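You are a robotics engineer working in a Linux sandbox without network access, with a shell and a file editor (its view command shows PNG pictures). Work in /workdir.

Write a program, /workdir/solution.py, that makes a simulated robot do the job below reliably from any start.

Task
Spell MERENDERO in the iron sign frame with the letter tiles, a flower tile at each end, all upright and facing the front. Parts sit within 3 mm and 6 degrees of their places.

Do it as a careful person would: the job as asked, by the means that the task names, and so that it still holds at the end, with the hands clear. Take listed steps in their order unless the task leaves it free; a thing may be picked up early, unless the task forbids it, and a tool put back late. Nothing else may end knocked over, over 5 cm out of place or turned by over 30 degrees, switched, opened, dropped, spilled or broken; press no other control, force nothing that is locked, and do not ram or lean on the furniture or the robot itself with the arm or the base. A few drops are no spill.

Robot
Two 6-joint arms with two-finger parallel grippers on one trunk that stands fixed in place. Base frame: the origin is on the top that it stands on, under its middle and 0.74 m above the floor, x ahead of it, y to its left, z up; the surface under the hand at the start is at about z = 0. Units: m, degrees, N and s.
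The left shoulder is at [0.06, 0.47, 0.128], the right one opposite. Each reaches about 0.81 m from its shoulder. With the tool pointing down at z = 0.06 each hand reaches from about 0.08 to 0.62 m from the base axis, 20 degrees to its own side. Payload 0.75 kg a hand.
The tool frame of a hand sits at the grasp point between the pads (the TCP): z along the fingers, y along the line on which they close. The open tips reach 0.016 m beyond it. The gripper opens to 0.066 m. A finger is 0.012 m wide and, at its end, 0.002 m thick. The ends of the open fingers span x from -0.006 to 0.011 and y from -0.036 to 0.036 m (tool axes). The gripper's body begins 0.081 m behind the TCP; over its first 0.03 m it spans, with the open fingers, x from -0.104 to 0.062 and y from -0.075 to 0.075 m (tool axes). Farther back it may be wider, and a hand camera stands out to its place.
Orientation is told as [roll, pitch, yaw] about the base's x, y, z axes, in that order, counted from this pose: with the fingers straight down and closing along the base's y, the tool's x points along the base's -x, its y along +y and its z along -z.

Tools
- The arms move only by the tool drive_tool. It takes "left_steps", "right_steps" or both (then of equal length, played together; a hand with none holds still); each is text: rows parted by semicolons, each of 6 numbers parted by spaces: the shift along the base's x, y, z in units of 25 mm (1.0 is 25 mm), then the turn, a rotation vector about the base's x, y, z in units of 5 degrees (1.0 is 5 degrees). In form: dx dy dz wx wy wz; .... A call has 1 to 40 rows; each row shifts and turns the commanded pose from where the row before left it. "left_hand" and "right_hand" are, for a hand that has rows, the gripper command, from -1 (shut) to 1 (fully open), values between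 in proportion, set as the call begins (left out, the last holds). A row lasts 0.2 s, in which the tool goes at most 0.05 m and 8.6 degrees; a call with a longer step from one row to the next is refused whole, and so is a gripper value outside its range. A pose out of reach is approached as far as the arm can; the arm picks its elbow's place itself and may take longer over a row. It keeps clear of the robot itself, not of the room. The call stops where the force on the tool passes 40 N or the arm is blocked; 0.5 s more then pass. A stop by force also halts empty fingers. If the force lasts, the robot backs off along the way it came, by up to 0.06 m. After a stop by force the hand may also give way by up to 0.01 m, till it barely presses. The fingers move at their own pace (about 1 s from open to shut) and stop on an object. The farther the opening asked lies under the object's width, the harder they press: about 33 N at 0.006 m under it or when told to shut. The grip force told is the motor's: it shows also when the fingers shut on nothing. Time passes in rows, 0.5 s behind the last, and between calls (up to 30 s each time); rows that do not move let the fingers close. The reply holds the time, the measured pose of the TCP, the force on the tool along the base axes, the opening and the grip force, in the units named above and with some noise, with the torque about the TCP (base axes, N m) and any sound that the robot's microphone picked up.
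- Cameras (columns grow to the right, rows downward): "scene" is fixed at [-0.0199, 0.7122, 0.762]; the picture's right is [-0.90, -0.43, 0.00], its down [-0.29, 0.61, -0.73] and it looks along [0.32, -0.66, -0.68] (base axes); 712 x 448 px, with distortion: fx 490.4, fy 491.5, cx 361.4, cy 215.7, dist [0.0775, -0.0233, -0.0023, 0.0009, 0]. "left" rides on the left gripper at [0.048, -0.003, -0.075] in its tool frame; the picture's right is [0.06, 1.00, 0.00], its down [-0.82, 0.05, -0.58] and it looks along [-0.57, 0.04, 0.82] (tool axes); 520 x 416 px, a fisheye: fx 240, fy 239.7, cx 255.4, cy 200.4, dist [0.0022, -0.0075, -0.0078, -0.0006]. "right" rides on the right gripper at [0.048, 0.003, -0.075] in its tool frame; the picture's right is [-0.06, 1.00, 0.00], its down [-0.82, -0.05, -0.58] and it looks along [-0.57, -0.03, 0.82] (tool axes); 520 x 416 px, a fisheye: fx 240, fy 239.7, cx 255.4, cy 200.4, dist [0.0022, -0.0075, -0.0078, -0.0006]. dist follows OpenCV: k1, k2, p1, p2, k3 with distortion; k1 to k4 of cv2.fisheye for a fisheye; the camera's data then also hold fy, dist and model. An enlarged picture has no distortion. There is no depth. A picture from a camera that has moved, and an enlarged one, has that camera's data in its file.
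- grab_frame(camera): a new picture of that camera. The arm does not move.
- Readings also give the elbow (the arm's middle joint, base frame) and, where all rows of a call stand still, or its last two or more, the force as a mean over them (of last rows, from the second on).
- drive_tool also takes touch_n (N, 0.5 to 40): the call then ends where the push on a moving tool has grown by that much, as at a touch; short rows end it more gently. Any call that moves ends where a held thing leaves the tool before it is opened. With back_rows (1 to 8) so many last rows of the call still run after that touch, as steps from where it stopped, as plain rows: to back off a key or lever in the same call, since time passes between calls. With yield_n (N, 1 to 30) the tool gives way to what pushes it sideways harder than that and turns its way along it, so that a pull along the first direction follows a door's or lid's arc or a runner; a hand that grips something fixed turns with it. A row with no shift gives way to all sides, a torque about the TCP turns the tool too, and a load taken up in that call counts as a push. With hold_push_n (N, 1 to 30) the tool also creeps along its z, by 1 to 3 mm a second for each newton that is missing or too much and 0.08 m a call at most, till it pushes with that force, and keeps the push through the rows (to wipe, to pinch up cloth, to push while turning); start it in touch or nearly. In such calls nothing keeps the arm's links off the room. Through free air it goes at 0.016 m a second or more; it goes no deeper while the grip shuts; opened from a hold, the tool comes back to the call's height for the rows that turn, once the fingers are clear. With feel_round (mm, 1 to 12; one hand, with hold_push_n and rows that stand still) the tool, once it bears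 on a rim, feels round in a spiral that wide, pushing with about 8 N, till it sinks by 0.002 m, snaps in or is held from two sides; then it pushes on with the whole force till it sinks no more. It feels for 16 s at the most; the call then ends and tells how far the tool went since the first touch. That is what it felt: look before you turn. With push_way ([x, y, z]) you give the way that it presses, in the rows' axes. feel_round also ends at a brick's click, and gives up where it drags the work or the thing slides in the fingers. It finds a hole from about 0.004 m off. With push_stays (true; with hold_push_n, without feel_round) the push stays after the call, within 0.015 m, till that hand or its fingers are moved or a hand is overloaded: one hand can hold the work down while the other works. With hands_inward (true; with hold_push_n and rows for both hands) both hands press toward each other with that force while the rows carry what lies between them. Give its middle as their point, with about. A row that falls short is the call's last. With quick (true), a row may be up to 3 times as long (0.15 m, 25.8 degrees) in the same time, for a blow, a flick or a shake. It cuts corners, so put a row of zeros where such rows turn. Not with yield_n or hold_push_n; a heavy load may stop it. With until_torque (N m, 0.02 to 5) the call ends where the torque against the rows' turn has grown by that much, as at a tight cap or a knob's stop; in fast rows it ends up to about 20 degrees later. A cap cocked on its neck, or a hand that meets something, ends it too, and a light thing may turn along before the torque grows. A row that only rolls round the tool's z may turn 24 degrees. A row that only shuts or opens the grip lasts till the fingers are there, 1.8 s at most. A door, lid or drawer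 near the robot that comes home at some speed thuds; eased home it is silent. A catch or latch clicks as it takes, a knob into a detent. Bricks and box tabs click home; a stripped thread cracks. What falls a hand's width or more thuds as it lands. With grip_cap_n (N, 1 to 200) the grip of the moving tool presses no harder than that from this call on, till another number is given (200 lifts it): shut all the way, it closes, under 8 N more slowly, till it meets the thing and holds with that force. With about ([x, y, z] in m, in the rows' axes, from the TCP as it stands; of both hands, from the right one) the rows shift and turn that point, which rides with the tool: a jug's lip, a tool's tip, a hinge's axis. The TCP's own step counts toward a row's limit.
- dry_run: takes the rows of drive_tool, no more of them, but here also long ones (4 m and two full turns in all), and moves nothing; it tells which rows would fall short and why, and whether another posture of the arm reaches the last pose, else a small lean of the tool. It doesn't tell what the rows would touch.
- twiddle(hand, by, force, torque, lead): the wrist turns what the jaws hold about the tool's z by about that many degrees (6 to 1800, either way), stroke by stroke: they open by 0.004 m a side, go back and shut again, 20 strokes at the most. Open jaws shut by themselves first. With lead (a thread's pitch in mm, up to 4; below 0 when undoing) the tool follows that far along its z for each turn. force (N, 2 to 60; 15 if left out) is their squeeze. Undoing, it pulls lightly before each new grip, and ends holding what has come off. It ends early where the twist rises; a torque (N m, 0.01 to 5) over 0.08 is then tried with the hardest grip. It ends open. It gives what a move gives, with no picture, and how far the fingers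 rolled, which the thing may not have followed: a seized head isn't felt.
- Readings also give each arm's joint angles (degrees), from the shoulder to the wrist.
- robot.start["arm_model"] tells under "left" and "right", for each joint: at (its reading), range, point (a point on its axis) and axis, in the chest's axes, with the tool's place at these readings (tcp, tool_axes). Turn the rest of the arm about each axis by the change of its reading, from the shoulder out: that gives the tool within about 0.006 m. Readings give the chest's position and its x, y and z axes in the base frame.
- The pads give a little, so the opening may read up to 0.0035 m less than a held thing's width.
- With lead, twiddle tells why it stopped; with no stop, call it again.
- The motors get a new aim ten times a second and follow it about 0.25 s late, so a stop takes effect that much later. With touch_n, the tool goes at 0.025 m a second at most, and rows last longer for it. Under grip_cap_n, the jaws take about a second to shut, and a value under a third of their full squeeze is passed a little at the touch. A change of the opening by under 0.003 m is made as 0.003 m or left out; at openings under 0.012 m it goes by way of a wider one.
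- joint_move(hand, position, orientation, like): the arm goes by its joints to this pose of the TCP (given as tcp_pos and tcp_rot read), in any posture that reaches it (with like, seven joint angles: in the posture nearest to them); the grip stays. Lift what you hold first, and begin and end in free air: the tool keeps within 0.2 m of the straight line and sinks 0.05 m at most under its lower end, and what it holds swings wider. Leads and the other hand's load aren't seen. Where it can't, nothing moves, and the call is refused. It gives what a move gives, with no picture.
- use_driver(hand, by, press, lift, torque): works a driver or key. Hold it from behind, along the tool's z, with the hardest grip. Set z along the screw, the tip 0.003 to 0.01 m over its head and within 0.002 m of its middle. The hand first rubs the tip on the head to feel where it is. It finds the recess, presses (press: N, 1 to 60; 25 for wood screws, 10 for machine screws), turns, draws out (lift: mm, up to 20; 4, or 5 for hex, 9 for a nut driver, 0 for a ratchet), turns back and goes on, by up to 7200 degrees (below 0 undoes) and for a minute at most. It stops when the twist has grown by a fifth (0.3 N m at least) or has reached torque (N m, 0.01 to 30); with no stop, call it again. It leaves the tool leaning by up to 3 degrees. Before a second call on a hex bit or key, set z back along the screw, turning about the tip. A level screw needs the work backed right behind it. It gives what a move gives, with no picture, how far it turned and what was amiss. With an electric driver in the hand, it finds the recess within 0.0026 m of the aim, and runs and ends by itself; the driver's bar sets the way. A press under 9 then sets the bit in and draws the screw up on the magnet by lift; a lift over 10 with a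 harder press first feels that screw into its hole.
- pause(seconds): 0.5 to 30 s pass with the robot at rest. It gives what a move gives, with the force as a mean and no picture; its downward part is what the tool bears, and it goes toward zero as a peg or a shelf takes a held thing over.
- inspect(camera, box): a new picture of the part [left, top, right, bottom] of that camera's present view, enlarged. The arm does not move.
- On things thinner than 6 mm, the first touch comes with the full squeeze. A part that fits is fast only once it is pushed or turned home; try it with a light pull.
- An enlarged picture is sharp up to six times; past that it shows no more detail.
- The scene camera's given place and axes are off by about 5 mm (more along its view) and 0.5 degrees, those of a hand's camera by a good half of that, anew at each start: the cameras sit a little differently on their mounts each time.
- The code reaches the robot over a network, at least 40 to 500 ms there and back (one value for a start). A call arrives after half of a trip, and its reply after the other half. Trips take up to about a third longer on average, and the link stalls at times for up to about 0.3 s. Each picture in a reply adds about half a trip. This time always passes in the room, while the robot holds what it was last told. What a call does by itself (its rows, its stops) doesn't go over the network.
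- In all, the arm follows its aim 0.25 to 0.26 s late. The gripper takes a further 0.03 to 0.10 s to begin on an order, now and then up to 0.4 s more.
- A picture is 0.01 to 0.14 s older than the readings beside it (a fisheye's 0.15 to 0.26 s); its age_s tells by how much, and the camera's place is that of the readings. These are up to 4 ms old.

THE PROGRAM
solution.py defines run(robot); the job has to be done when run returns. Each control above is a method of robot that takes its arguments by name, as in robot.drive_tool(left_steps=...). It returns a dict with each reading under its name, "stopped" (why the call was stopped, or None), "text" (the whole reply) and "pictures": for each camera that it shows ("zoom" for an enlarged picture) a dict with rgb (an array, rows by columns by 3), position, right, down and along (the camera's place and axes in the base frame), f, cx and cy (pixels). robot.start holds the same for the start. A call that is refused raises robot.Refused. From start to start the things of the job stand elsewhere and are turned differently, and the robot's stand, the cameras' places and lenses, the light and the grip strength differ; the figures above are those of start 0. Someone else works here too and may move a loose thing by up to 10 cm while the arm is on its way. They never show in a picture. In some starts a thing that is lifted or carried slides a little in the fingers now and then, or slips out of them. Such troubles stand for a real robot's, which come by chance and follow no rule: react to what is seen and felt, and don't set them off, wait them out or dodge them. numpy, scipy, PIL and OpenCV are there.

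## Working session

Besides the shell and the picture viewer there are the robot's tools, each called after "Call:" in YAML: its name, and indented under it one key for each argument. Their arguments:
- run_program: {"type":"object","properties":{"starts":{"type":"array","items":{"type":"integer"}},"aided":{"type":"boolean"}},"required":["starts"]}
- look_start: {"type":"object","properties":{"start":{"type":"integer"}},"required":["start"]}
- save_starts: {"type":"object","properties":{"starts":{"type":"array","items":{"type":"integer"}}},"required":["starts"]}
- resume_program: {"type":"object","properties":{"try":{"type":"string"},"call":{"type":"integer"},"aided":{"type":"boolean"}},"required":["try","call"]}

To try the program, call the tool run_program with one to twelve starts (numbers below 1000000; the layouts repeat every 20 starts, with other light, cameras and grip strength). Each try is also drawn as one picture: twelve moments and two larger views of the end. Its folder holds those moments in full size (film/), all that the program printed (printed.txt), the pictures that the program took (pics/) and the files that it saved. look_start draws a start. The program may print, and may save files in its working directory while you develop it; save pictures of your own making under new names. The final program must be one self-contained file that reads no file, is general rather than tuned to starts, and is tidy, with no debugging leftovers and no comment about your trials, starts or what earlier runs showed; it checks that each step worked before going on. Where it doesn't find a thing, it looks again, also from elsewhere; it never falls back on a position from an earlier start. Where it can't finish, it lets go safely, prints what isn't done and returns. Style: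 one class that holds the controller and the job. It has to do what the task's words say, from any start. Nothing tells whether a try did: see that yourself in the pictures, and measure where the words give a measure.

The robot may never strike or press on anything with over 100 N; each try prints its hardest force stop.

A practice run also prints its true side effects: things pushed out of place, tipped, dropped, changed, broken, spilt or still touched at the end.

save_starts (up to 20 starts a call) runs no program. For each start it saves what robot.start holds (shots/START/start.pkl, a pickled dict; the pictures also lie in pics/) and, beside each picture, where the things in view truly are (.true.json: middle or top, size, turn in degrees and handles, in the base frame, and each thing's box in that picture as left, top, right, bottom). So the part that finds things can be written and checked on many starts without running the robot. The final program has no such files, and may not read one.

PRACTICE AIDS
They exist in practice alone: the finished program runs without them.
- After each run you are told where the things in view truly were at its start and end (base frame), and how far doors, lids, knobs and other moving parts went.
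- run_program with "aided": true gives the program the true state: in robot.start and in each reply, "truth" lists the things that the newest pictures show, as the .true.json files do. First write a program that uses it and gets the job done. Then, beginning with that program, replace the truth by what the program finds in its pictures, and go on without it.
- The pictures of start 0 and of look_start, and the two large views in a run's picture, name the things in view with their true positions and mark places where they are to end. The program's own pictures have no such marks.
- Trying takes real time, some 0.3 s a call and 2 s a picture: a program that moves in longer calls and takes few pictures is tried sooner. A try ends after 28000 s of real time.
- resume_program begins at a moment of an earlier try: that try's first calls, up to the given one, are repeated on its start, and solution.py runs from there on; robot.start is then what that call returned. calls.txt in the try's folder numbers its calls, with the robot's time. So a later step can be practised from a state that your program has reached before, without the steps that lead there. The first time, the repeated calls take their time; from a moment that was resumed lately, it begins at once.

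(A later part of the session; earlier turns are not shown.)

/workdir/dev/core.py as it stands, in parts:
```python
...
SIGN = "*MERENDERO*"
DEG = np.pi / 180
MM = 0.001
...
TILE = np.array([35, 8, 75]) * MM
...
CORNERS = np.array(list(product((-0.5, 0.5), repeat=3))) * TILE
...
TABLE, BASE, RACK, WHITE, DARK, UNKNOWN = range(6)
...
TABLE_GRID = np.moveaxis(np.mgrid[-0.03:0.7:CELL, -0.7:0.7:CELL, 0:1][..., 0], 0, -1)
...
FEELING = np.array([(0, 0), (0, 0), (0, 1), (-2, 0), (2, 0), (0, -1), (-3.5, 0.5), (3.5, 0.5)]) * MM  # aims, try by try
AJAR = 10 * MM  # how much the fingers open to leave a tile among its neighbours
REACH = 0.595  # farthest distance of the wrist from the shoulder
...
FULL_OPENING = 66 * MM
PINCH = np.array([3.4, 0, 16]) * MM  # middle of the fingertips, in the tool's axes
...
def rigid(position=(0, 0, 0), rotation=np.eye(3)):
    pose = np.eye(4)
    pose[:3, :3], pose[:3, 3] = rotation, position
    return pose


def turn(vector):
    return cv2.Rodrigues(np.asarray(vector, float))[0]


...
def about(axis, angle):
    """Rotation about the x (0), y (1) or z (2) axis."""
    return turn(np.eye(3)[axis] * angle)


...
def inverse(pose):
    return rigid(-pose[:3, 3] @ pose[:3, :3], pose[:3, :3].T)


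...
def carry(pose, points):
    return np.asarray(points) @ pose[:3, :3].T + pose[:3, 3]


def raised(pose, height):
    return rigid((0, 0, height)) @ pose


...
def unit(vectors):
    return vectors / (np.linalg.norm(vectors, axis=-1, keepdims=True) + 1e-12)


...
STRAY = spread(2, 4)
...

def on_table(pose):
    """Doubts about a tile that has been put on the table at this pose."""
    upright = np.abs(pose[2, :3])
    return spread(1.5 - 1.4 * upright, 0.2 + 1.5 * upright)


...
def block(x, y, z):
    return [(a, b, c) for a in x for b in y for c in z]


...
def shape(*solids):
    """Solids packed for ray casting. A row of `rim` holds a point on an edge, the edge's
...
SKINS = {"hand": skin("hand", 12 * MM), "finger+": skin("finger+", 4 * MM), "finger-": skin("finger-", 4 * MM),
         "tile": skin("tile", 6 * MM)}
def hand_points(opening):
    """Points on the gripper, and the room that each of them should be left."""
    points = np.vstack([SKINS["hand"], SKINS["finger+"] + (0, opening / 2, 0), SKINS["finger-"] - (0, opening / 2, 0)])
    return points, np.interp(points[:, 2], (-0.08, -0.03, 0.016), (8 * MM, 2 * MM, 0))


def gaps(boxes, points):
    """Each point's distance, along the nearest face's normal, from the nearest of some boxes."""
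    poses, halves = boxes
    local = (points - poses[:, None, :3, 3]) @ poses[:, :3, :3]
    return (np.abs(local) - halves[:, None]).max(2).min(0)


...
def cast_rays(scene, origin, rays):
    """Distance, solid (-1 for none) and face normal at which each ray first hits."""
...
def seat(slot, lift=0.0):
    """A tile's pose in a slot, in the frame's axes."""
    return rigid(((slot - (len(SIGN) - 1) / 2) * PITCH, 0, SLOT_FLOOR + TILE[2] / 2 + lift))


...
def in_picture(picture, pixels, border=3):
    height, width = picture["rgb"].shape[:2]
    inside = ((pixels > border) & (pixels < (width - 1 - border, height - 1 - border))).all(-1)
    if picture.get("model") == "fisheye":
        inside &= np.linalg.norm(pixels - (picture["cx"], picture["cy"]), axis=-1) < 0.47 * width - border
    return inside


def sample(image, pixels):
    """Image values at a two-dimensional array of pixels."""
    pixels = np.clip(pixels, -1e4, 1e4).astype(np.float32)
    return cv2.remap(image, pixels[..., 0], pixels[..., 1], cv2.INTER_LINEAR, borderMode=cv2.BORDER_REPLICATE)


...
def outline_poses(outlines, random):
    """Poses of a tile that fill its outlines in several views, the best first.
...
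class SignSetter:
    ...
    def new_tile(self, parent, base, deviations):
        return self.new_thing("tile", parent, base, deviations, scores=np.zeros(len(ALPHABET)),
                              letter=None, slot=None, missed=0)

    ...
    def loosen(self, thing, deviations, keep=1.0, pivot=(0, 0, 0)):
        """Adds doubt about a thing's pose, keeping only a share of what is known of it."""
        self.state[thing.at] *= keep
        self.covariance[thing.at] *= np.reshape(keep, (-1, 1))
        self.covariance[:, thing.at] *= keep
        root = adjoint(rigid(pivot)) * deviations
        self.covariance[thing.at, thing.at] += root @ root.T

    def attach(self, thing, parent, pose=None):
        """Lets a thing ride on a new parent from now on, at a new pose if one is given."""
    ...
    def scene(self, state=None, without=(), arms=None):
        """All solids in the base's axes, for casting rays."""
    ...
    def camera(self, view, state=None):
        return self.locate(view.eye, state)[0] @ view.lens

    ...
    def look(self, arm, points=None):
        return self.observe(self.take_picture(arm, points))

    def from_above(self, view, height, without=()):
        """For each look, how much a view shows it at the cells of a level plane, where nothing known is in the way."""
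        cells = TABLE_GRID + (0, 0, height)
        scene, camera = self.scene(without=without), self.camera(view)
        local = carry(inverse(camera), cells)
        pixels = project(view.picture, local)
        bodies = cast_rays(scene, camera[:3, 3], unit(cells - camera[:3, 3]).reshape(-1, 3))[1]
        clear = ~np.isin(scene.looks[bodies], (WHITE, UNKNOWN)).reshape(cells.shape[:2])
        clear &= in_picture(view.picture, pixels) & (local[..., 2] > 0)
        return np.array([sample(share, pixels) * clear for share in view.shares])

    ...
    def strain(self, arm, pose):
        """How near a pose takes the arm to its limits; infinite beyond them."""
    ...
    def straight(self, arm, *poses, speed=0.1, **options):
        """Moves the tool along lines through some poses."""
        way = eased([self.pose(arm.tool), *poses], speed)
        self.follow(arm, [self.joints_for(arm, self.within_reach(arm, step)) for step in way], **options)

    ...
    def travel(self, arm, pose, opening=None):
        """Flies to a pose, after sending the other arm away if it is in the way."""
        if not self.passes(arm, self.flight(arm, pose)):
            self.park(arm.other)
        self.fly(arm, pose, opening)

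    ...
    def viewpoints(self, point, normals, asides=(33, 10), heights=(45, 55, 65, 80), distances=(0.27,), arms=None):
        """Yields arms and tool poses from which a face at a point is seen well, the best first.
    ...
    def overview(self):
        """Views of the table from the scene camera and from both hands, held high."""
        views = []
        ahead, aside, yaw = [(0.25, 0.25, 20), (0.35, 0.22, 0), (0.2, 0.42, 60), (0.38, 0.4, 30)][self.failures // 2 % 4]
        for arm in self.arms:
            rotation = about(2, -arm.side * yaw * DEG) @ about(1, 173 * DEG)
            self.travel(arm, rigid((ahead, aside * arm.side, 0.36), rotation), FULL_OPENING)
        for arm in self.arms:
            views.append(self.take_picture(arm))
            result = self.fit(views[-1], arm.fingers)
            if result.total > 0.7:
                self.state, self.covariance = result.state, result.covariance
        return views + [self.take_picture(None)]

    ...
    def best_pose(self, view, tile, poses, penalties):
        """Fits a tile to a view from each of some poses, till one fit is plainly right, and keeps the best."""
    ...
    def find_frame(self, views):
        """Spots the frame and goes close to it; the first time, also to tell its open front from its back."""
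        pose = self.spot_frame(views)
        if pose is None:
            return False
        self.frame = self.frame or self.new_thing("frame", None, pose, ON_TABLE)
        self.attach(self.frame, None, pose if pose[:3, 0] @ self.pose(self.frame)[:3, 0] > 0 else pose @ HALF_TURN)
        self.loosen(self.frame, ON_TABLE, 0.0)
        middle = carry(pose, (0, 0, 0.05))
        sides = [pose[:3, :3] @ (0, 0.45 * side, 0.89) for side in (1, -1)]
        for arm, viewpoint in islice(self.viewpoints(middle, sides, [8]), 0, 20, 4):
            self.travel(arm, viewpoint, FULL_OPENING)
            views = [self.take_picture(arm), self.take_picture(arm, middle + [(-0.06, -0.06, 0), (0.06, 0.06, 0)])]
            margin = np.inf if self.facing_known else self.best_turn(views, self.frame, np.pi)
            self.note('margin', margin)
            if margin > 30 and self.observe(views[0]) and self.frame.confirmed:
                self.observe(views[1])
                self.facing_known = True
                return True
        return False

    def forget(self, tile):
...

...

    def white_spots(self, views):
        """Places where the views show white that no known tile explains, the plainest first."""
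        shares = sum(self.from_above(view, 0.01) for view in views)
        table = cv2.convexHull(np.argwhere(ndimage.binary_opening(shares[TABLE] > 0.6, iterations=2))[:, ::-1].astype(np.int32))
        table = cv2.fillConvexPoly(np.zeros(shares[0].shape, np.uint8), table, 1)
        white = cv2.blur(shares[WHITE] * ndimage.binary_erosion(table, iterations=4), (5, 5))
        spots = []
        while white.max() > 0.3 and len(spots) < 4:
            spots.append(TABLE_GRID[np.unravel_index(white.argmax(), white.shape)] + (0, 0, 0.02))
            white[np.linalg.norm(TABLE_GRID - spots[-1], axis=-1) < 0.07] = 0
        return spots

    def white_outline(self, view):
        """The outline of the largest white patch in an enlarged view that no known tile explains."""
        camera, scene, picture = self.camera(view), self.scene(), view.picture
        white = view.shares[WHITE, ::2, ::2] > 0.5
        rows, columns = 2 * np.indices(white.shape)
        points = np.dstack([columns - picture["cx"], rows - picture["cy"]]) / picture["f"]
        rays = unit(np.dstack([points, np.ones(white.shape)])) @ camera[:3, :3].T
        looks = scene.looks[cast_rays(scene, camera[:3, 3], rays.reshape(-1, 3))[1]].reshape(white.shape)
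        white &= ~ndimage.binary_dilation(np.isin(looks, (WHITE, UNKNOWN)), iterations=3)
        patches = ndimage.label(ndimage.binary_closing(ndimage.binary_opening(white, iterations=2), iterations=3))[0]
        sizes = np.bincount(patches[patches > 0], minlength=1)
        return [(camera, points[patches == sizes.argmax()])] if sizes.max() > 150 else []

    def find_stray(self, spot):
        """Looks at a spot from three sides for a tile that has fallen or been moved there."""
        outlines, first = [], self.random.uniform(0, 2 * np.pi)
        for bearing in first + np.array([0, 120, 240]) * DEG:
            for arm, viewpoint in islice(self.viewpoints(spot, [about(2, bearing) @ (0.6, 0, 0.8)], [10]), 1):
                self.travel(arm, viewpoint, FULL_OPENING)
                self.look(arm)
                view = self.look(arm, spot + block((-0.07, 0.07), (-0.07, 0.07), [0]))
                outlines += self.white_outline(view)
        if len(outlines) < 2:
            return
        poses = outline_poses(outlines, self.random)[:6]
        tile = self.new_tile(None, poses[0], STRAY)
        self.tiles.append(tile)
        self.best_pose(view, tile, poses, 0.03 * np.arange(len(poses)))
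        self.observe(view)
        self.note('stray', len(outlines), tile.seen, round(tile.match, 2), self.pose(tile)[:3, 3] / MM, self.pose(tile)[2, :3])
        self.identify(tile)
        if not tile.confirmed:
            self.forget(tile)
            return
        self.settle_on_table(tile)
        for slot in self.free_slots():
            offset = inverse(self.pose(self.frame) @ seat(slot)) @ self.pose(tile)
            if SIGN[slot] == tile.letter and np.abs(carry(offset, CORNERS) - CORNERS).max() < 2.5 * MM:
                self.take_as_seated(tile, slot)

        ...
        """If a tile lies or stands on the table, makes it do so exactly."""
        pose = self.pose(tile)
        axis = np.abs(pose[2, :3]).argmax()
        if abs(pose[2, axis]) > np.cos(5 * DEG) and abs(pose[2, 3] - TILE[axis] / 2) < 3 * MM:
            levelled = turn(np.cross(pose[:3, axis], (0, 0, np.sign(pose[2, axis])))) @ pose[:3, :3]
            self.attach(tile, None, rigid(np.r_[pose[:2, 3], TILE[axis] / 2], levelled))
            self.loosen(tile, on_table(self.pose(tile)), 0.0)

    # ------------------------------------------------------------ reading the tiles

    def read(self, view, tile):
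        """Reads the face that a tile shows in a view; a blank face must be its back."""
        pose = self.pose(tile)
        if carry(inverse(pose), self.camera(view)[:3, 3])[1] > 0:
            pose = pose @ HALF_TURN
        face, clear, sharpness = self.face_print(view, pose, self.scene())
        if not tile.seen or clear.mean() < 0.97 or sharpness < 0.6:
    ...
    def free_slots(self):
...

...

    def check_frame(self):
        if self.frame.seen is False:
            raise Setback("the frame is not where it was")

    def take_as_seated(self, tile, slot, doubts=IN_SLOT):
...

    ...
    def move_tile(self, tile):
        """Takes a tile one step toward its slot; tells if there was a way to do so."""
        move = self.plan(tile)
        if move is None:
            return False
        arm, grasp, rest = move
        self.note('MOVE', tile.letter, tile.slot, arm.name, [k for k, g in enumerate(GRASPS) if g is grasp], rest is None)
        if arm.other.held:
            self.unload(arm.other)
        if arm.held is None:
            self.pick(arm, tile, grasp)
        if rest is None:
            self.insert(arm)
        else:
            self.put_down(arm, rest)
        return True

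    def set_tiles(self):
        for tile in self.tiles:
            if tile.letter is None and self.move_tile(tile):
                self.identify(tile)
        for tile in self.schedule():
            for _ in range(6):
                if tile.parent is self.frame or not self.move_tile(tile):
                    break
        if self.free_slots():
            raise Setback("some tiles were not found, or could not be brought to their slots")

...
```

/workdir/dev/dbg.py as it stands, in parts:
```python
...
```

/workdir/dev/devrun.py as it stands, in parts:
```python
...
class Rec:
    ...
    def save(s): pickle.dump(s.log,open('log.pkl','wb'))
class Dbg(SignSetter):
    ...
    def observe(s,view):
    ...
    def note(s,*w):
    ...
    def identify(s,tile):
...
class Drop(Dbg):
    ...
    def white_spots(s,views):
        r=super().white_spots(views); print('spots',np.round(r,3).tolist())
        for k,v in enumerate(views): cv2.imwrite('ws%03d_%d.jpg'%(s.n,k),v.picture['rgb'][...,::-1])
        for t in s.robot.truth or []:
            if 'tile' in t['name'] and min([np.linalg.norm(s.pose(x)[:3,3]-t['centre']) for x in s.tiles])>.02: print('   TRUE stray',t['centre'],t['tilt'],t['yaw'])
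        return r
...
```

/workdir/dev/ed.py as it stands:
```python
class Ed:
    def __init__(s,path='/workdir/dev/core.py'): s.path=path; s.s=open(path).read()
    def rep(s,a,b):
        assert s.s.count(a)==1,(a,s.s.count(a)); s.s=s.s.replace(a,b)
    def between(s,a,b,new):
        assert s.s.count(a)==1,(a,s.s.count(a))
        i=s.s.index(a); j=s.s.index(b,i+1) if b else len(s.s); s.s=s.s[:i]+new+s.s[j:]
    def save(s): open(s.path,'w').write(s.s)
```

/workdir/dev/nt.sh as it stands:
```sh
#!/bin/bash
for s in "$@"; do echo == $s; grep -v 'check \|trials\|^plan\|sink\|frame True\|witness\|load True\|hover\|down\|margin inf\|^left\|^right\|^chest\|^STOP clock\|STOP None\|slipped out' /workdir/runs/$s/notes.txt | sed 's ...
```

View /workdir/pics/a.png

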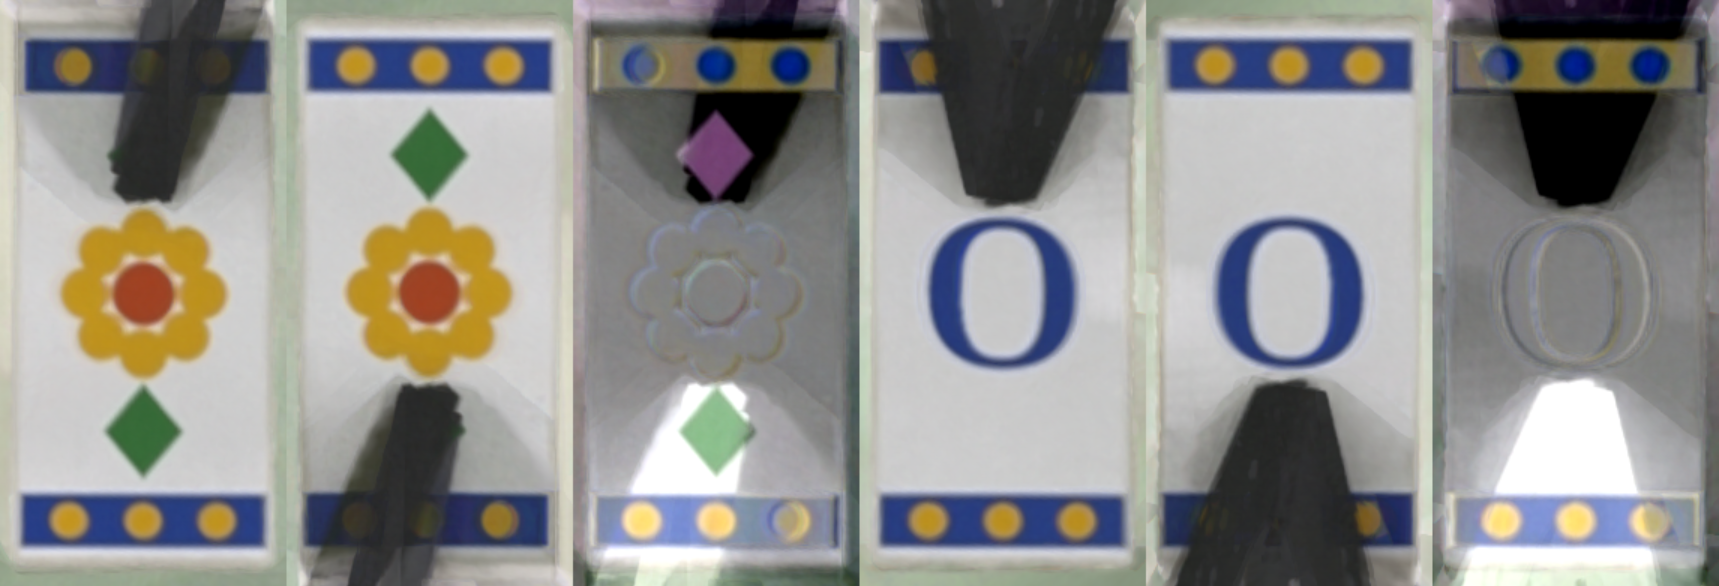

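```bash
cd /workdir/dev && cat > e12.py <<'EOF'
from ed import Ed
e=Ed()
e.between('''        bodies = cast_rays(scene, camera[:3, 3], unit(cells - camera[:3, 3]).reshape(-1, 3))[1]''','''        clear &= in_picture(view.picture, pixels) & (local[..., 2] > 0)
        return np.array([sample(share''','''        rays = (cells - camera[:3, 3]).reshape(-1, 3)
        depths, bodies, _ = cast_rays(scene, camera[:3, 3], unit(rays))
        clear = ~np.isin(scene.looks[bodies], (WHITE, UNKNOWN)) & (depths > np.linalg.norm(rays, axis=1))
        clear = clear.reshape(cells.shape[:2])
''')
e.between('''    def white_spots(self, views):''','''    def white_outline''','''    def white_spots(self, views):
        """Places over the table where the views agree on white that no known tile explains, the plainest first."""
        for view in views:
            self.observe(view)
        heights = np.array([8, 22, 40, 65, 100]) * MM
        shares = np.array([[self.from_above(view, height) for view in views] for height in heights])
        green = ndimage.binary_opening(shares[0, :, TABLE].max(0) > 0.6, iterations=2)
        table = cv2.fillConvexPoly(np.zeros(green.shape, np.uint8), cv2.convexHull(np.int32(np.argwhere(green)[:, ::-1])), 1)
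        clear = ndimage.minimum_filter(shares.sum(2), (1, 1, 3, 3))
        votes = (clear * (1.5 * shares[:, :, WHITE] - 0.5)).sum(1)
        votes = ndimage.uniform_filter(votes, (1, 4, 4)) * ndimage.binary_erosion(table, iterations=4)
        spots = []
        while votes.max() > 0.25 and len(spots) < 5:
            level, *cell = np.unravel_index(votes.argmax(), votes.shape)
            self.note('spot', TABLE_GRID[tuple(cell)] + (0, 0, heights[level]), round(votes.max(), 2))
            spots.append(TABLE_GRID[tuple(cell)] + (0, 0, heights[level]))
            votes[:, np.linalg.norm(TABLE_GRID - TABLE_GRID[tuple(cell)], axis=-1) < 0.06] = 0
        return spots

''')
e.between('''    def find_stray(self, spot):''','''    # ------------------------------------------------------------ reading the tiles''','''    def look_round(self, spot, bearings):
        """Yields an enlarged view of a spot from each of some bearings."""
        for bearing in bearings:
            for arm, viewpoint in islice(self.viewpoints(spot, [about(2, bearing) @ (0.6, 0, 0.8)], [10]), 1):
                self.travel(arm, viewpoint, FULL_OPENING)
                self.look(arm)
                yield self.look(arm, spot + block((-0.07, 0.07), (-0.07, 0.07), [0]))

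    def find_stray(self, spot):
        """Looks at a spot from three sides for a tile that has fallen or been moved there."""
        outlines, bearings = [], self.random.uniform(0, 2 * np.pi) + np.array([0, 120, 240]) * DEG
        for view in self.look_round(spot, bearings):
            outlines += self.white_outline(view)
        if len(outlines) < 2:
            return
        poses = outline_poses(outlines, self.random)[:6]
        poses = [levelled(pose) for pose in poses[:2] if carry(levelled(pose), CORNERS)[:, 2].max() > pose[2, 3] - 0.01] + poses
        tile = self.new_tile(None, poses[0], STRAY)
        self.tiles.append(tile)
        self.best_pose(view, tile, poses, 0.02 * np.arange(len(poses)))
        self.observe(view)
        self.note('stray', len(outlines), tile.seen, round(tile.match, 2), self.pose(tile)[:3, 3] / MM, self.pose(tile)[2, :3])
        sightings = [tile.seen] + [tile.seen for _ in self.look_round(self.pose(tile)[:3, 3], bearings[:2])]
        self.note('again', sightings, round(tile.match, 2), self.pose(tile)[:3, 3] / MM, self.pose(tile)[2, :3])
        if sightings.count(True) < 2 or sightings[-1] is False:
            self.forget(tile)
            return
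        if np.abs(carry(self.pose(tile), CORNERS) - carry(levelled(self.pose(tile)), CORNERS)).max() < 3.5 * MM:
            self.attach(tile, None, levelled(self.pose(tile)))
            self.loosen(tile, on_table(self.pose(tile)), 0.0)
        self.identify(tile)
        for slot in self.free_slots():
            offset = inverse(self.pose(self.frame) @ seat(slot)) @ self.pose(tile)
            if SIGN[slot] == tile.letter and np.abs(carry(offset, CORNERS) - CORNERS).max() < 3.5 * MM:
                self.take_as_seated(tile, slot)

''')
e.rep('''def on_table(pose):''','''def levelled(pose):
    """The nearest pose at which a tile lies or stands on the table."""
    axis = np.abs(pose[2, :3]).argmax()
    righting = np.cross(pose[:3, axis], (0, 0, np.sign(pose[2, axis])))
    rotation = turn(unit(righting) * np.arcsin(np.linalg.norm(righting))) @ pose[:3, :3]
    return rigid(np.r_[pose[:2, 3], TILE[axis] / 2], rotation)


def on_table(pose):''')
e.rep('''[(0.25, 0.25, 20), (0.35, 0.22, 0), (0.2, 0.42, 60), (0.38, 0.4, 30)]''','''[(0.25, 0.25, 20), (0.15, 0.28, 15), (0.2, 0.42, 60), (0.32, 0.33, 45)]''')
e.rep('''        if pose is None:
            return False
        self.frame = self.frame or''','''        if pose is None and self.frame is None:
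            return False
        pose = self.pose(self.frame) if pose is None else pose
        self.frame = self.frame or''')
e.rep('''    def check_frame(self):''','''    def drag(self, tile):
        """Presses the shut fingertips on a fallen tile and draws it away from what it lies against."""
        pose, boxes = self.pose(tile), self.boxes(without=tile)
        axis = np.abs(pose[2, :3]).argmax()
        top = carry(pose, np.eye(3)[axis] * np.copysign(TILE[axis] / 2, pose[2, axis]))
        body, obstacles = carry(pose, SKINS["tile"]), [part[:-1] for part in boxes]
        (points, room), options = hand_points(0), []
        for bearing in np.arange(0, 360, 20) * DEG:
            shift = about(2, bearing) @ (0.05, 0, 0)
            clearances = np.array([gaps(obstacles, body + share * shift) for share in (0.3, 0.6, 1)])
            merit = clearances.clip(0, 0.04).mean() + 2 * min(clearances.min(), 0) - 0.05 * np.linalg.norm(top + shift - (0.3, 0, 0))
            options.append((merit + 0.002 * self.failures * self.random.random(), shift))
        shift, options = max(options, key=lambda option: option[0])[1], []
        for arm, yaw, lean in product(self.arms, np.arange(0, 360, 30) * DEG, np.array([0, 20, 40]) * DEG):
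            rotation = about(2, yaw) @ about(1, np.pi - lean)
            ends = [rigid(place - rotation @ PINCH, rotation) for place in (top, top + shift)]
            if all((gaps(boxes, carry(end, points)) > room).all() for end in ends):
                options.append((max(self.strain(arm, raised(end, 0.04)) + self.strain(arm, end) for end in ends) + lean, arm, ends))
        cost, arm, (first, last) = min(options, key=lambda option: option[0], default=(np.inf, None, (None, None)))
        self.note('drag', cost, shift)
        if cost < np.inf:
            self.travel(arm, raised(first, 0.04), 0)
            self.look(arm)
            self.straight(arm, raised(first, 0.008))
            self.straight(arm, raised(first, -PRESS), speed=0.03, free=False)
            self.forget(tile)
            self.straight(arm, raised(last, -PRESS), speed=0.03, free=False)
            self.straight(arm, raised(self.pose(arm.tool), 0.05), free=False)
            self.find_stray(top + 0.7 * shift)

    def check_frame(self):''')
e.rep('''AJAR = 10''','''PRESS = 5 * MM  # how far below a tile's top the soft arm aims, to drag it
AJAR = 10''')
e.rep('''        if move is None:
            return False
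''','''        if move is None:
            if tile.parent is None and not any(arm.held for arm in self.arms):
                self.drag(tile)
            return False
''')
e.rep('''        for tile in self.tiles:
            if tile.letter is None and self.move_tile(tile):
                self.identify(tile)
''','''        for tile in list(self.tiles):
            for _ in range(3):
                if tile.letter or not self.move_tile(tile):
                    break
                self.identify(tile)
''')
e.save()
EOF
python3 e12.py; python3 -c "import core"; sed -i 's/^SEED=0/SEED=0/' devrun.py; sed -i "s/r=super().white_spots(views); print('spots',np.round(r,3).tolist())/r=super().white_spots(views)/" devrun.py
```

```text
(no output)
```

Call:
run_program:
  starts: [122,125,129,131]
  aided: true

```text
start 122: the program ran to its end; ended at 1089 s after 703 calls; force stops 1, the hardest at 43 N; side effects: none; picture: runs/016_start122/film.png
truly, at the start (base frame, m): iron sign frame middle [0.188, 0.015, 0.036], turned -103.0 degrees; flower tile middle [0.31, 0.375, 0.042], turned -90.0 degrees; letter tile middle [0.21, -0.263, 0.042], turned -90.0 degrees; letter tile middle [0.21, 0.323, 0.042], turned -90.0 degrees; letter tile middle [0.31, 0.427, 0.042], turned -90.0 degrees; letter tile middle [0.31, -0.315, 0.042], turned -90.0 degrees; letter tile middle [0.21, 0.427, 0.042], turned -90.0 degrees; letter tile middle [0.21, -0.367, 0.042], turned -90.0 degrees; letter tile middle [0.21, -0.315, 0.042], turned -90.0 degrees; letter tile middle [0.31, -0.263, 0.042], turned -90.0 degrees; letter tile middle [0.21, 0.375, 0.042], turned -90.0 degrees; flower tile middle [0.31, 0.323, 0.042], turned -90.0 degrees
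truly, at the end (base frame, m): iron sign frame middle [0.188, 0.015, 0.036], turned -103.0 degrees; flower tile middle [0.142, -0.18, 0.066], turned -103.0 degrees; letter tile middle [0.225, 0.171, 0.066], turned -103.0 degrees; letter tile middle [0.21, 0.323, 0.042], turned -90.0 degrees; letter tile middle [0.31, 0.427, 0.042], turned -90.0 degrees; letter tile middle [0.31, -0.315, 0.042], turned -90.0 degrees; letter tile middle [0.21, 0.427, 0.042], turned -90.0 degrees; letter tile middle [0.21, -0.367, 0.042], turned -90.0 degrees; letter tile middle [0.17, -0.063, 0.066], turned -103.0 degrees; letter tile middle [0.31, -0.263, 0.042], turned -90.0 degrees; letter tile middle [0.282, 0.275, 0.015], turned -171.0 degrees; flower tile middle [0.234, 0.209, 0.066], turned 77.0 degrees
Setback: the left arm stopped: a tile slipped out of its fingers.
Setback: the right arm stopped: a tile slipped out of its fingers.
Setback: the left arm stopped: a tile slipped out of its fingers.
Setback: the left arm stopped: stopped in row 4 (left hand): the force on the tool passed its limit at 43 N (the readings are from after the stop); the commanded pose is now the measured one.
Setback: the right arm stopped: a tile slipped out of its fingers.

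start 125: the program ran to its end; ended at 1694 s after 993 calls; force stops 0; side effects: none; picture: runs/016_start125/film.png
truly, at the start (base frame, m): iron sign frame middle [0.239, -0.027, 0.036], turned 58.0 degrees; flower tile middle [0.31, 0.325, 0.042], turned -90.0 degrees; letter tile middle [0.21, -0.313, 0.042], turned -90.0 degrees; letter tile middle [0.21, 0.273, 0.042], turned -90.0 degrees; letter tile middle [0.31, 0.377, 0.042], turned -90.0 degrees; letter tile middle [0.31, -0.365, 0.042], turned -90.0 degrees; letter tile middle [0.21, 0.377, 0.042], turned -90.0 degrees; letter tile middle [0.21, -0.417, 0.042], turned -90.0 degrees; letter tile middle [0.21, -0.365, 0.042], turned -90.0 degrees; letter tile middle [0.31, -0.313, 0.042], turned -90.0 degrees; letter tile middle [0.21, 0.325, 0.042], turned -90.0 degrees; flower tile middle [0.31, 0.273, 0.042], turned -90.0 degrees
truly, at the end (base frame, m): iron sign frame middle [0.239, -0.027, 0.036], turned 58.0 degrees; flower tile middle [0.131, -0.196, 0.066], turned 58.0 degrees; letter tile middle [0.21, -0.313, 0.042], turned -90.0 degrees; letter tile middle [0.282, 0.04, 0.066], turned 58.0 degrees; letter tile middle [0.359, -0.039, 0.004], turned 176.0 degrees; letter tile middle [0.31, -0.365, 0.042], turned -90.0 degrees; letter tile middle [0.239, -0.027, 0.066], turned 58.0 degrees; letter tile middle [0.26, 0.007, 0.066], turned 57.0 degrees; letter tile middle [0.21, -0.365, 0.042], turned -90.0 degrees; letter tile middle [0.31, -0.313, 0.042], turned -90.0 degrees; letter tile middle [0.325, 0.108, 0.066], turned 57.0 degrees; flower tile middle [0.31, 0.273, 0.042], turned -88.0 degrees
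Setback: the left arm stopped: a tile slipped out of its fingers.
Setback: the right arm stopped: a tile slipped out of its fingers.
Setback: the left arm stopped: a tile slipped out of its fingers.
Setback: the fingers missed a tile.
Setback: the left arm stopped: a tile slipped out of its fingers.

start 129: the program ran to its end; ended at 1106 s after 694 calls; force stops 0; side effects: none; picture: runs/016_start129/film.png
truly, at the start (base frame, m): iron sign frame middle [0.265, -0.035, 0.036], turned 42.0 degrees; flower tile middle [0.31, 0.275, 0.042], turned -90.0 degrees; letter tile middle [0.21, -0.363, 0.042], turned -90.0 degrees; letter tile middle [0.21, 0.223, 0.042], turned -90.0 degrees; letter tile middle [0.31, 0.327, 0.042], turned -90.0 degrees; letter tile middle [0.31, -0.415, 0.042], turned -90.0 degrees; letter tile middle [0.21, 0.327, 0.042], turned -90.0 degrees; letter tile middle [0.21, -0.467, 0.042], turned -90.0 degrees; letter tile middle [0.21, -0.415, 0.042], turned -90.0 degrees; letter tile middle [0.31, -0.363, 0.042], turned -90.0 degrees; letter tile middle [0.21, 0.275, 0.042], turned -90.0 degrees; flower tile middle [0.31, 0.223, 0.042], turned -90.0 degrees
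truly, at the end (base frame, m): iron sign frame middle [0.265, -0.035, 0.036], turned 42.0 degrees; flower tile middle [0.414, 0.098, 0.066], turned 42.0 degrees; letter tile middle [0.21, -0.363, 0.042], turned -90.0 degrees; letter tile middle [0.325, 0.018, 0.066], turned 42.0 degrees; letter tile middle [0.354, 0.045, 0.066], turned 42.0 degrees; letter tile middle [0.31, -0.415, 0.042], turned -90.0 degrees; letter tile middle [0.264, -0.035, 0.066], turned 42.0 degrees; letter tile middle [0.295, -0.008, 0.066], turned 42.0 degrees; letter tile middle [0.21, -0.415, 0.042], turned -90.0 degrees; letter tile middle [0.31, -0.363, 0.042], turned -90.0 degrees; letter tile middle [0.21, 0.275, 0.042], turned -90.0 degrees; flower tile middle [0.31, 0.223, 0.042], turned -90.0 degrees
Setback: the left arm stopped: a tile slipped out of its fingers.
Setback: the left arm stopped: a tile slipped out of its fingers.
Setback: the right arm stopped: a tile slipped out of its fingers.
Setback: the left arm stopped: a tile slipped out of its fingers.

start 131: the program ran to its end; ended at 916 s after 564 calls; force stops 0; side effects: none; picture: runs/016_start131/film.png
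truly, at the start (base frame, m): iron sign frame middle [0.326, -0.117, 0.036], turned 144.0 degrees; flower tile middle [0.36, 0.225, 0.042], turned -90.0 degrees; letter tile middle [0.26, -0.413, 0.042], turned -90.0 degrees; letter tile middle [0.26, 0.173, 0.042], turned -90.0 degrees; letter tile middle [0.36, 0.277, 0.042], turned -90.0 degrees; letter tile middle [0.36, -0.465, 0.042], turned -90.0 degrees; letter tile middle [0.26, 0.277, 0.042], turned -90.0 degrees; letter tile middle [0.26, -0.517, 0.042], turned -90.0 degrees; letter tile middle [0.26, -0.465, 0.042], turned -90.0 degrees; letter tile middle [0.36, -0.413, 0.042], turned -90.0 degrees; letter tile middle [0.26, 0.225, 0.042], turned -90.0 degrees; flower tile middle [0.36, 0.173, 0.042], turned -90.0 degrees
truly, at the end (base frame, m): iron sign frame middle [0.326, -0.117, 0.036], turned 144.0 degrees; flower tile middle [0.36, 0.225, 0.042], turned -90.0 degrees; letter tile middle [0.26, -0.413, 0.042], turned -90.0 degrees; letter tile middle [0.261, -0.07, 0.066], turned 145.0 degrees; letter tile middle [0.229, -0.046, 0.066], turned 144.0 degrees; letter tile middle [0.36, -0.465, 0.042], turned -90.0 degrees; letter tile middle [0.327, -0.116, 0.066], turned 144.0 degrees; letter tile middle [0.26, -0.517, 0.042], turned -90.0 degrees; letter tile middle [0.26, -0.465, 0.042], turned -90.0 degrees; letter tile middle [0.36, -0.413, 0.042], turned -90.0 degrees; letter tile middle [0.196, -0.023, 0.066], turned 144.0 degrees; flower tile middle [0.36, 0.173, 0.042], turned -90.0 degrees
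Setback: the left arm stopped: a tile slipped out of its fingers.
Setback: the left arm stopped: a tile slipped out of its fingers.
Setback: the left arm stopped: a tile slipped out of its fingers.
Setback: the left arm stopped: a tile slipped out of its fingers.
```

```bash
cd /workdir; sed -i 's/| cut -c1-170/| grep -v " spot \\| again \\[[TFN]" | cut -c1-140/' dev/nt.sh; dev/nt.sh 016_start122 016_start125
```

```text
== 016_start122
c12/2 margin 95.99999999999997 
c20/8 MOVE * 10 left [4] True 
DROP * at [ 0.28 -0.05  0.2 ]
   TRUE stray [0.299, 0.023, 0.018] 90 169.0
c71/26 stray 3 True 0.94 [298.25  23.07  18.66] [-1.    0.03 -0.  ] 
c86/32 identify True 1.0 1.0 - [1. 0. 0.] TRUE-est [-0.5   1.7   0.49] tilt 90
c91/34 identify True 0.99 0.97 [0.39 0.39 0.54 0.38 0.32 0.36 0.77] [1. 0. 0.] TRUE-est [-0.34  1.45  0.42] tilt 90
c91/34 MOVE * 10 left [38] False 
c112/40 stood True 0.99 1.0 TRUE-est [-0.08  2.36  0.52] tilt 0
c112/40 MOVE * 10 right [33] True 
c140/48 seated True 1.0 1.0 [ 0.18 -0.17  0.24] TRUE-est [-0.82  1.69  0.11] tilt 0
c140/48 MOVE M 1 right [36] True 
DROP M at [0.22 0.16 0.17]
   TRUE stray [0.139, 0.084, 0.004] 90 -8.0
c195/68 stray 3 True 1.0 [138.04  84.51   7.01] [ 0.01  1.   -0.08] 
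c208/74 identify True 0.93 0.8 [ 0.9   0.13  0.51  0.51  0.42 -0.49 -0.43] [-0.05 -1.   -0.07] TRUE-est [ 0.37  1.03 -2.95] tilt 90
c208/74 drag 0.019887543920609256 [-0.05  0.02  0.  ] 
c231/82 stray 3 True 0.98 [115.14  92.13   5.37] [0.05 1.   0.02] 
c245/88 identify True 1.0 1.0 [0.94 0.2  0.54 0.59 0.42 0.54 0.58] [ 0. -1. -0.] TRUE-est [ 0.93  0.45 -0.04] tilt 90
c245/88 MOVE O 9 left [2] False 
DROP O at [0.31 0.24 0.23]
   TRUE stray [0.274, 0.286, 0.018] 70 -169.0
   TRUE stray [0.309, 0.332, 0.034] 90 90.0
c316/116 stray 3 True 0.87 [274.66 288.25   6.69] [-0.14 -0.99  0.09] 
c328/122 identify True 0.87 0.97 - [-0.16 -0.99  0.01] TRUE-est [ 3.08  0.14 10.06] tilt 70
c332/124 identify False 0.5 0.37 - [-0.16 -0.99  0.01] TRUE-est [ 3.08  0.13 10.03] tilt 70
c336/126 identify True 0.89 1.0 - [-0.16 -0.99  0.  ] TRUE-est [3.12 0.16 9.85] tilt 70
c348/133 stray 3 False 0.44 [288.42 322.22  21.93] [ 0.14 -0.87 -0.48] 
c380/150 stray 3 True 0.96 [308.02 330.58  30.76] [-1.   -0.01 -0.02] 
c392/156 identify True 0.98 0.97 - [-1.    0.01  0.01] TRUE-est [0.46 0.07 0.5 ] tilt 90
c396/158 identify True 0.95 1.0 [0.55 0.2  0.5  0.44 0.39 0.44 0.88] [-1.    0.01  0.01] TRUE-est [0.45 0.08 0.49] tilt 90
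c396/158 drag 0.022826455522904847 [ 0.03 -0.04  0.  ] 
STOP stopped in row 4 (left hand): the force on the tool passed its limit at 43 N (the readings are from after the stop); the commanded pose
Setback: the left arm stopped: stopped in row 4 (left hand): the force on the tool passed its limit at 43 N (the readings are from after the
   TRUE stray [0.277, 0.279, 0.016] 73 -169.0
c455/183 stray 3 True 0.96 [276.76 280.47  17.04] [ 0.06 -0.95  0.31] 
c467/189 identify True 0.98 0.97 - [-0.06  0.95  0.3 ] TRUE-est [0.64 0.13 0.26] tilt 73
c467/189 drag 0.02444180082386884 [ 0.03 -0.04  0.  ] 
c486/197 stray 3 True 0.97 [279.36 276.08  17.17] [-0.1  -0.95 -0.3 ] 
c498/203 identify True 0.99 0.98 - [-0.07  0.95  0.29] TRUE-est [ 0.68  0.35 -0.23] tilt 74
c498/203 MOVE M 1 left [23] True 
c519/210 again [-0.83 -1.29 49.5 ] 
c526/211 seated True 1.0 1.0 [ 0.16 -0.04  0.08] TRUE-est [-0.08  1.03  0.53] tilt 0
c526/211 MOVE * 0 left [6] True 
c555/219 seated True 1.0 1.0 [0.05 0.09 0.03] TRUE-est [1.15 1.01 0.59] tilt 180
c555/219 MOVE E 4 right [34] True 
DROP E at [ 0.23 -0.27  0.2 ]
   TRUE stray [0.232, -0.263, 0.054] 0 -95.0
c613/241 stray 3 True 0.88 [ 231.5  -259.44   40.68] [ 0.02  0.01 -1.  ] 
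c633/252 stray 3 True 0.98 [ 231.01 -262.41   53.86] [ 0.  0. -1.] 
c645/258 identify True 0.99 1.0 [0.23 0.92 0.58 0.28 0.45 0.33 0.28] [ 0.   -0.01  1.  ] TRUE-est [0.22 1.13 0.11] tilt 0
c645/258 drag 0.07209707100746707 [ 0.04 -0.03  0.  ] 
c664/266 stray 3 True 1.0 [280.97 274.14  15.04] [-0.02 -0.96  0.27] 
c676/272 identify True 0.98 0.96 - [-0.    0.96  0.28] TRUE-est [-0.87  0.81  0.02] tilt 74
c676/272 MOVE E 7 right [34] True 
c703/280 seated True 1.0 1.0 [0.07 0.04 0.29] TRUE-est [ 0.51  1.95 -0.32] tilt 0
c703/280 MOVE E 4 right [34] True 
== 016_start125
c12/2 margin 83.99999999999997 
c20/8 MOVE N 5 left [34] True 
DROP N at [0.25 0.28 0.21]
   TRUE stray [0.203, 0.273, 0.041] 14 -90.0
   TRUE stray [0.142, 0.155, 0.004] 90 142.0
c83/32 stray 3 True 0.86 [149.06 152.15   7.13] [ 0.08 -1.   -0.  ] 
c97/38 identify True 0.98 0.98 - [-0.1   0.99  0.01] TRUE-est [-1.02  6.48 -2.08] tilt 90
c109/45 stray 3 True 1.0 [208.2  270.9   39.15] [ 0.04 -0.23 -0.97] 
c121/51 identify True 1.0 1.0 - [0.01 0.25 0.97] TRUE-est [-0.9   5.13 -0.7 ] tilt 14
c125/53 identify True 1.0 1.0 [0.24 0.89 0.54 0.24 0.39 0.27 0.3 ] [0.01 0.25 0.97] TRUE-est [-0.94  5.17 -0.69] tilt 14
c125/53 drag 0.024947522700467073 [0.05 0.   0.  ] 
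c146/61 stray 3 True 1.0 [193.9  147.75   4.53] [ 0.   -1.    0.02] 
c160/67 identify True 1.0 1.0 - [-0.  1.  0.] TRUE-est [-1.55  5.83 -0.03] tilt 90
c160/67 MOVE E 7 left [2] True 
c188/75 seated True 0.99 0.98 [-0.2   0.44  0.07] TRUE-est [-2.07  4.9   0.74] tilt 0
c188/75 MOVE D 6 right [2] True 
DROP D at [ 0.29 -0.06  0.2 ]
   TRUE stray [0.242, -0.161, 0.004] 90 -56.0
c248/97 stray 3 True 1.0 [ 247.72 -161.71    5.07] [ 0.18 -0.98  0.  ] 
c262/103 identify True 0.73 0.87 - [-0.18  0.98  0.  ] TRUE-est [-2.19  5.54 -1.85] tilt 90
c262/103 MOVE None None left [47] False 
c283/109 stood True 1.0 1.0 
c288/111 identify True 0.96 1.0 [ 0.54  0.3   0.49  0.93  0.46 -0.61 -0.6 ] [ 0.  0. -1.] 
c288/111 drag 0.010007271853202535 [0.05 0.02 0.  ] 
c308/119 stray 3 True 1.0 [ 295.25 -145.28    3.85] [-0.01 -1.    0.04] 
c321/125 identify True 1.0 1.0 - [ 0.  1. -0.] 
c321/125 MOVE N 5 left [10] False 
c343/131 stood True 1.0 1.0 TRUE-est [-2.95  4.73  0.  ] tilt 90
c343/131 MOVE N 5 right [47] True 
c374/139 seated True 0.93 1.0 [ 0.05 -0.04  0.12] TRUE-est [-2.37  5.74  0.41] tilt 0
c374/139 MOVE R 8 left [34] True 
DROP R at [0.33 0.31 0.18]
   TRUE stray [0.303, 0.326, 0.041] 14 -90.0
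   TRUE stray [0.378, 0.331, 0.004] 90 173.0
c440/165 stray 3 True 1.0 [382.59 331.14   6.76] [ 0.   -1.    0.02] 
c452/171 identify True 1.0 1.0 - [0. 1. 0.] TRUE-est [-2.    4.29 -0.04] tilt 90
c464/178 stray 3 True 1.0 [306.58 325.26  42.31] [-0.06 -0.19 -0.98] 
c476/184 identify True 0.71 1.0 - [-0.03  0.23  0.97] TRUE-est [-1.39  3.65  0.39] tilt 14
c480/186 identify True 0.98 1.0 [0.43 0.38 0.53 0.33 0.27 0.34 0.82] [-0.03  0.23  0.97] TRUE-est [-1.36  3.68  0.39] tilt 14
c480/186 MOVE None None right [46] False 
c501/192 stood True 1.0 1.0 TRUE-est [-2.8   5.52  0.01] tilt 90
c506/194 identify True 0.99 1.0 - [-0.  1. -0.] TRUE-est [-2.77  5.56  0.01] tilt 90
c506/194 MOVE None None left [47] False 
c527/200 stood True 1.0 1.0 TRUE-est [-1.49  5.96  0.5 ] tilt 180
c532/202 identify True 0.99 1.0 [ 0.43  0.49  0.61  0.42  0.86 -0.25 -0.54] [ 0.  0. -1.] TRUE-est [-1.73  5.57  0.5 ] tilt 180
c532/202 MOVE None None left [12] False 
c553/208 stood True 0.96 1.0 TRUE-est [-2.21  5.63 -0.  ] tilt 90
c558/210 identify True 0.98 1.0 - [ 0.  1. -0.] TRUE-est [-2.55  5.77 -0.  ] tilt 90
c558/210 MOVE None None right [48] False 
Setback: the fingers missed a tile.
   TRUE stray [0.328, -0.041, 0.004] 90 176.0
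c624/238 stray 3 True 0.54 [299.94 675.83  78.45] [-0.72 -0.65 -0.24] 
c644/249 stray 3 True 0.56 [220.14 678.75 126.3 ] [-0.71  0.64 -0.29] 
c664/260 stray 3 False 0.19 [352.8  697.43  64.07] [-0.47  0.87 -0.14] 
c684/271 stray 3 True 0.76 [376.17 704.4   86.5 ] [-0.69 -0.68 -0.25] 
c704/281 MOVE D 6 left [11] False 
c725/287 stood True 1.0 1.0 TRUE-est [-2.68  4.5   0.  ] tilt 90
c725/287 MOVE D 6 right [15] False 
c748/293 stood True 0.98 0.96 TRUE-est [-1.97  6.82  0.5 ] tilt 0
c748/293 MOVE D 6 left [34] True 
c771/300 again [-0.02  0.42 49.9 ] 
c778/301 seated True 0.94 1.0 [-0.12  0.37  0.37] TRUE-est [-2.22  5.5   0.34] tilt 0
c778/301 MOVE * 0 left [34] False 
c800/307 stood True 0.99 1.0 TRUE-est [-2.09  5.01  0.48] tilt 0
c800/307 MOVE * 0 right [2] True 
c830/315 seated True 0.98 1.0 [-0.04  0.    0.24] TRUE-est [-2.51  7.36  0.68] tilt 0
c830/315 MOVE O 9 left [2] True 
DROP O at [0.22 0.32 0.18]
   TRUE stray [0.328, -0.041, 0.004] 90 176.0
   TRUE stray [0.203, 0.324, 0.041] 14 -90.0
c885/335 stray 3 True 1.0 [336.54 -42.04   3.46] [ 0.16 -0.99 -0.04] 
c899/341 identify True 0.99 0.98 - [0.18 0.98 0.01] TRUE-est [-2.62  6.91 -1.95] tilt 90
c911/348 stray 3 True 1.0 [206.82 320.66  40.7 ] [ 0.05 -0.21 -0.98] 
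c923/354 identify True 1.0 1.0 - [0.02 0.23 0.97] TRUE-est [-0.87  4.75 -0.52] tilt 14
c927/356 identify True 0.99 1.0 - [0.02 0.23 0.97] TRUE-est [-0.84  4.76 -0.57] tilt 14
c931/358 identify True 0.98 1.0 [0.39 0.33 0.44 0.32 0.76 0.94 0.45] [0.02 0.23 0.97] TRUE-est [-0.94  4.76 -0.59] tilt 14
c931/358 drag 0.31285542494836605 [0.05 0.   0.  ] 
c952/366 stray 3 True 0.95 [366.35 -39.23   6.36] [-0.06 -0.99 -0.08] 
c966/372 identify True 0.8 0.62 - [-0.04  1.    0.08] TRUE-est [-3.8   6.24 -2.32] tilt 90
c966/372 MOVE O 9 left [2] True 
c993/380 seated True 1.0 1.0 [0.03 0.13 0.17] TRUE-est [-2.45  4.94  0.41] tilt 0
c993/380 MOVE E 4 right [2] True 
```

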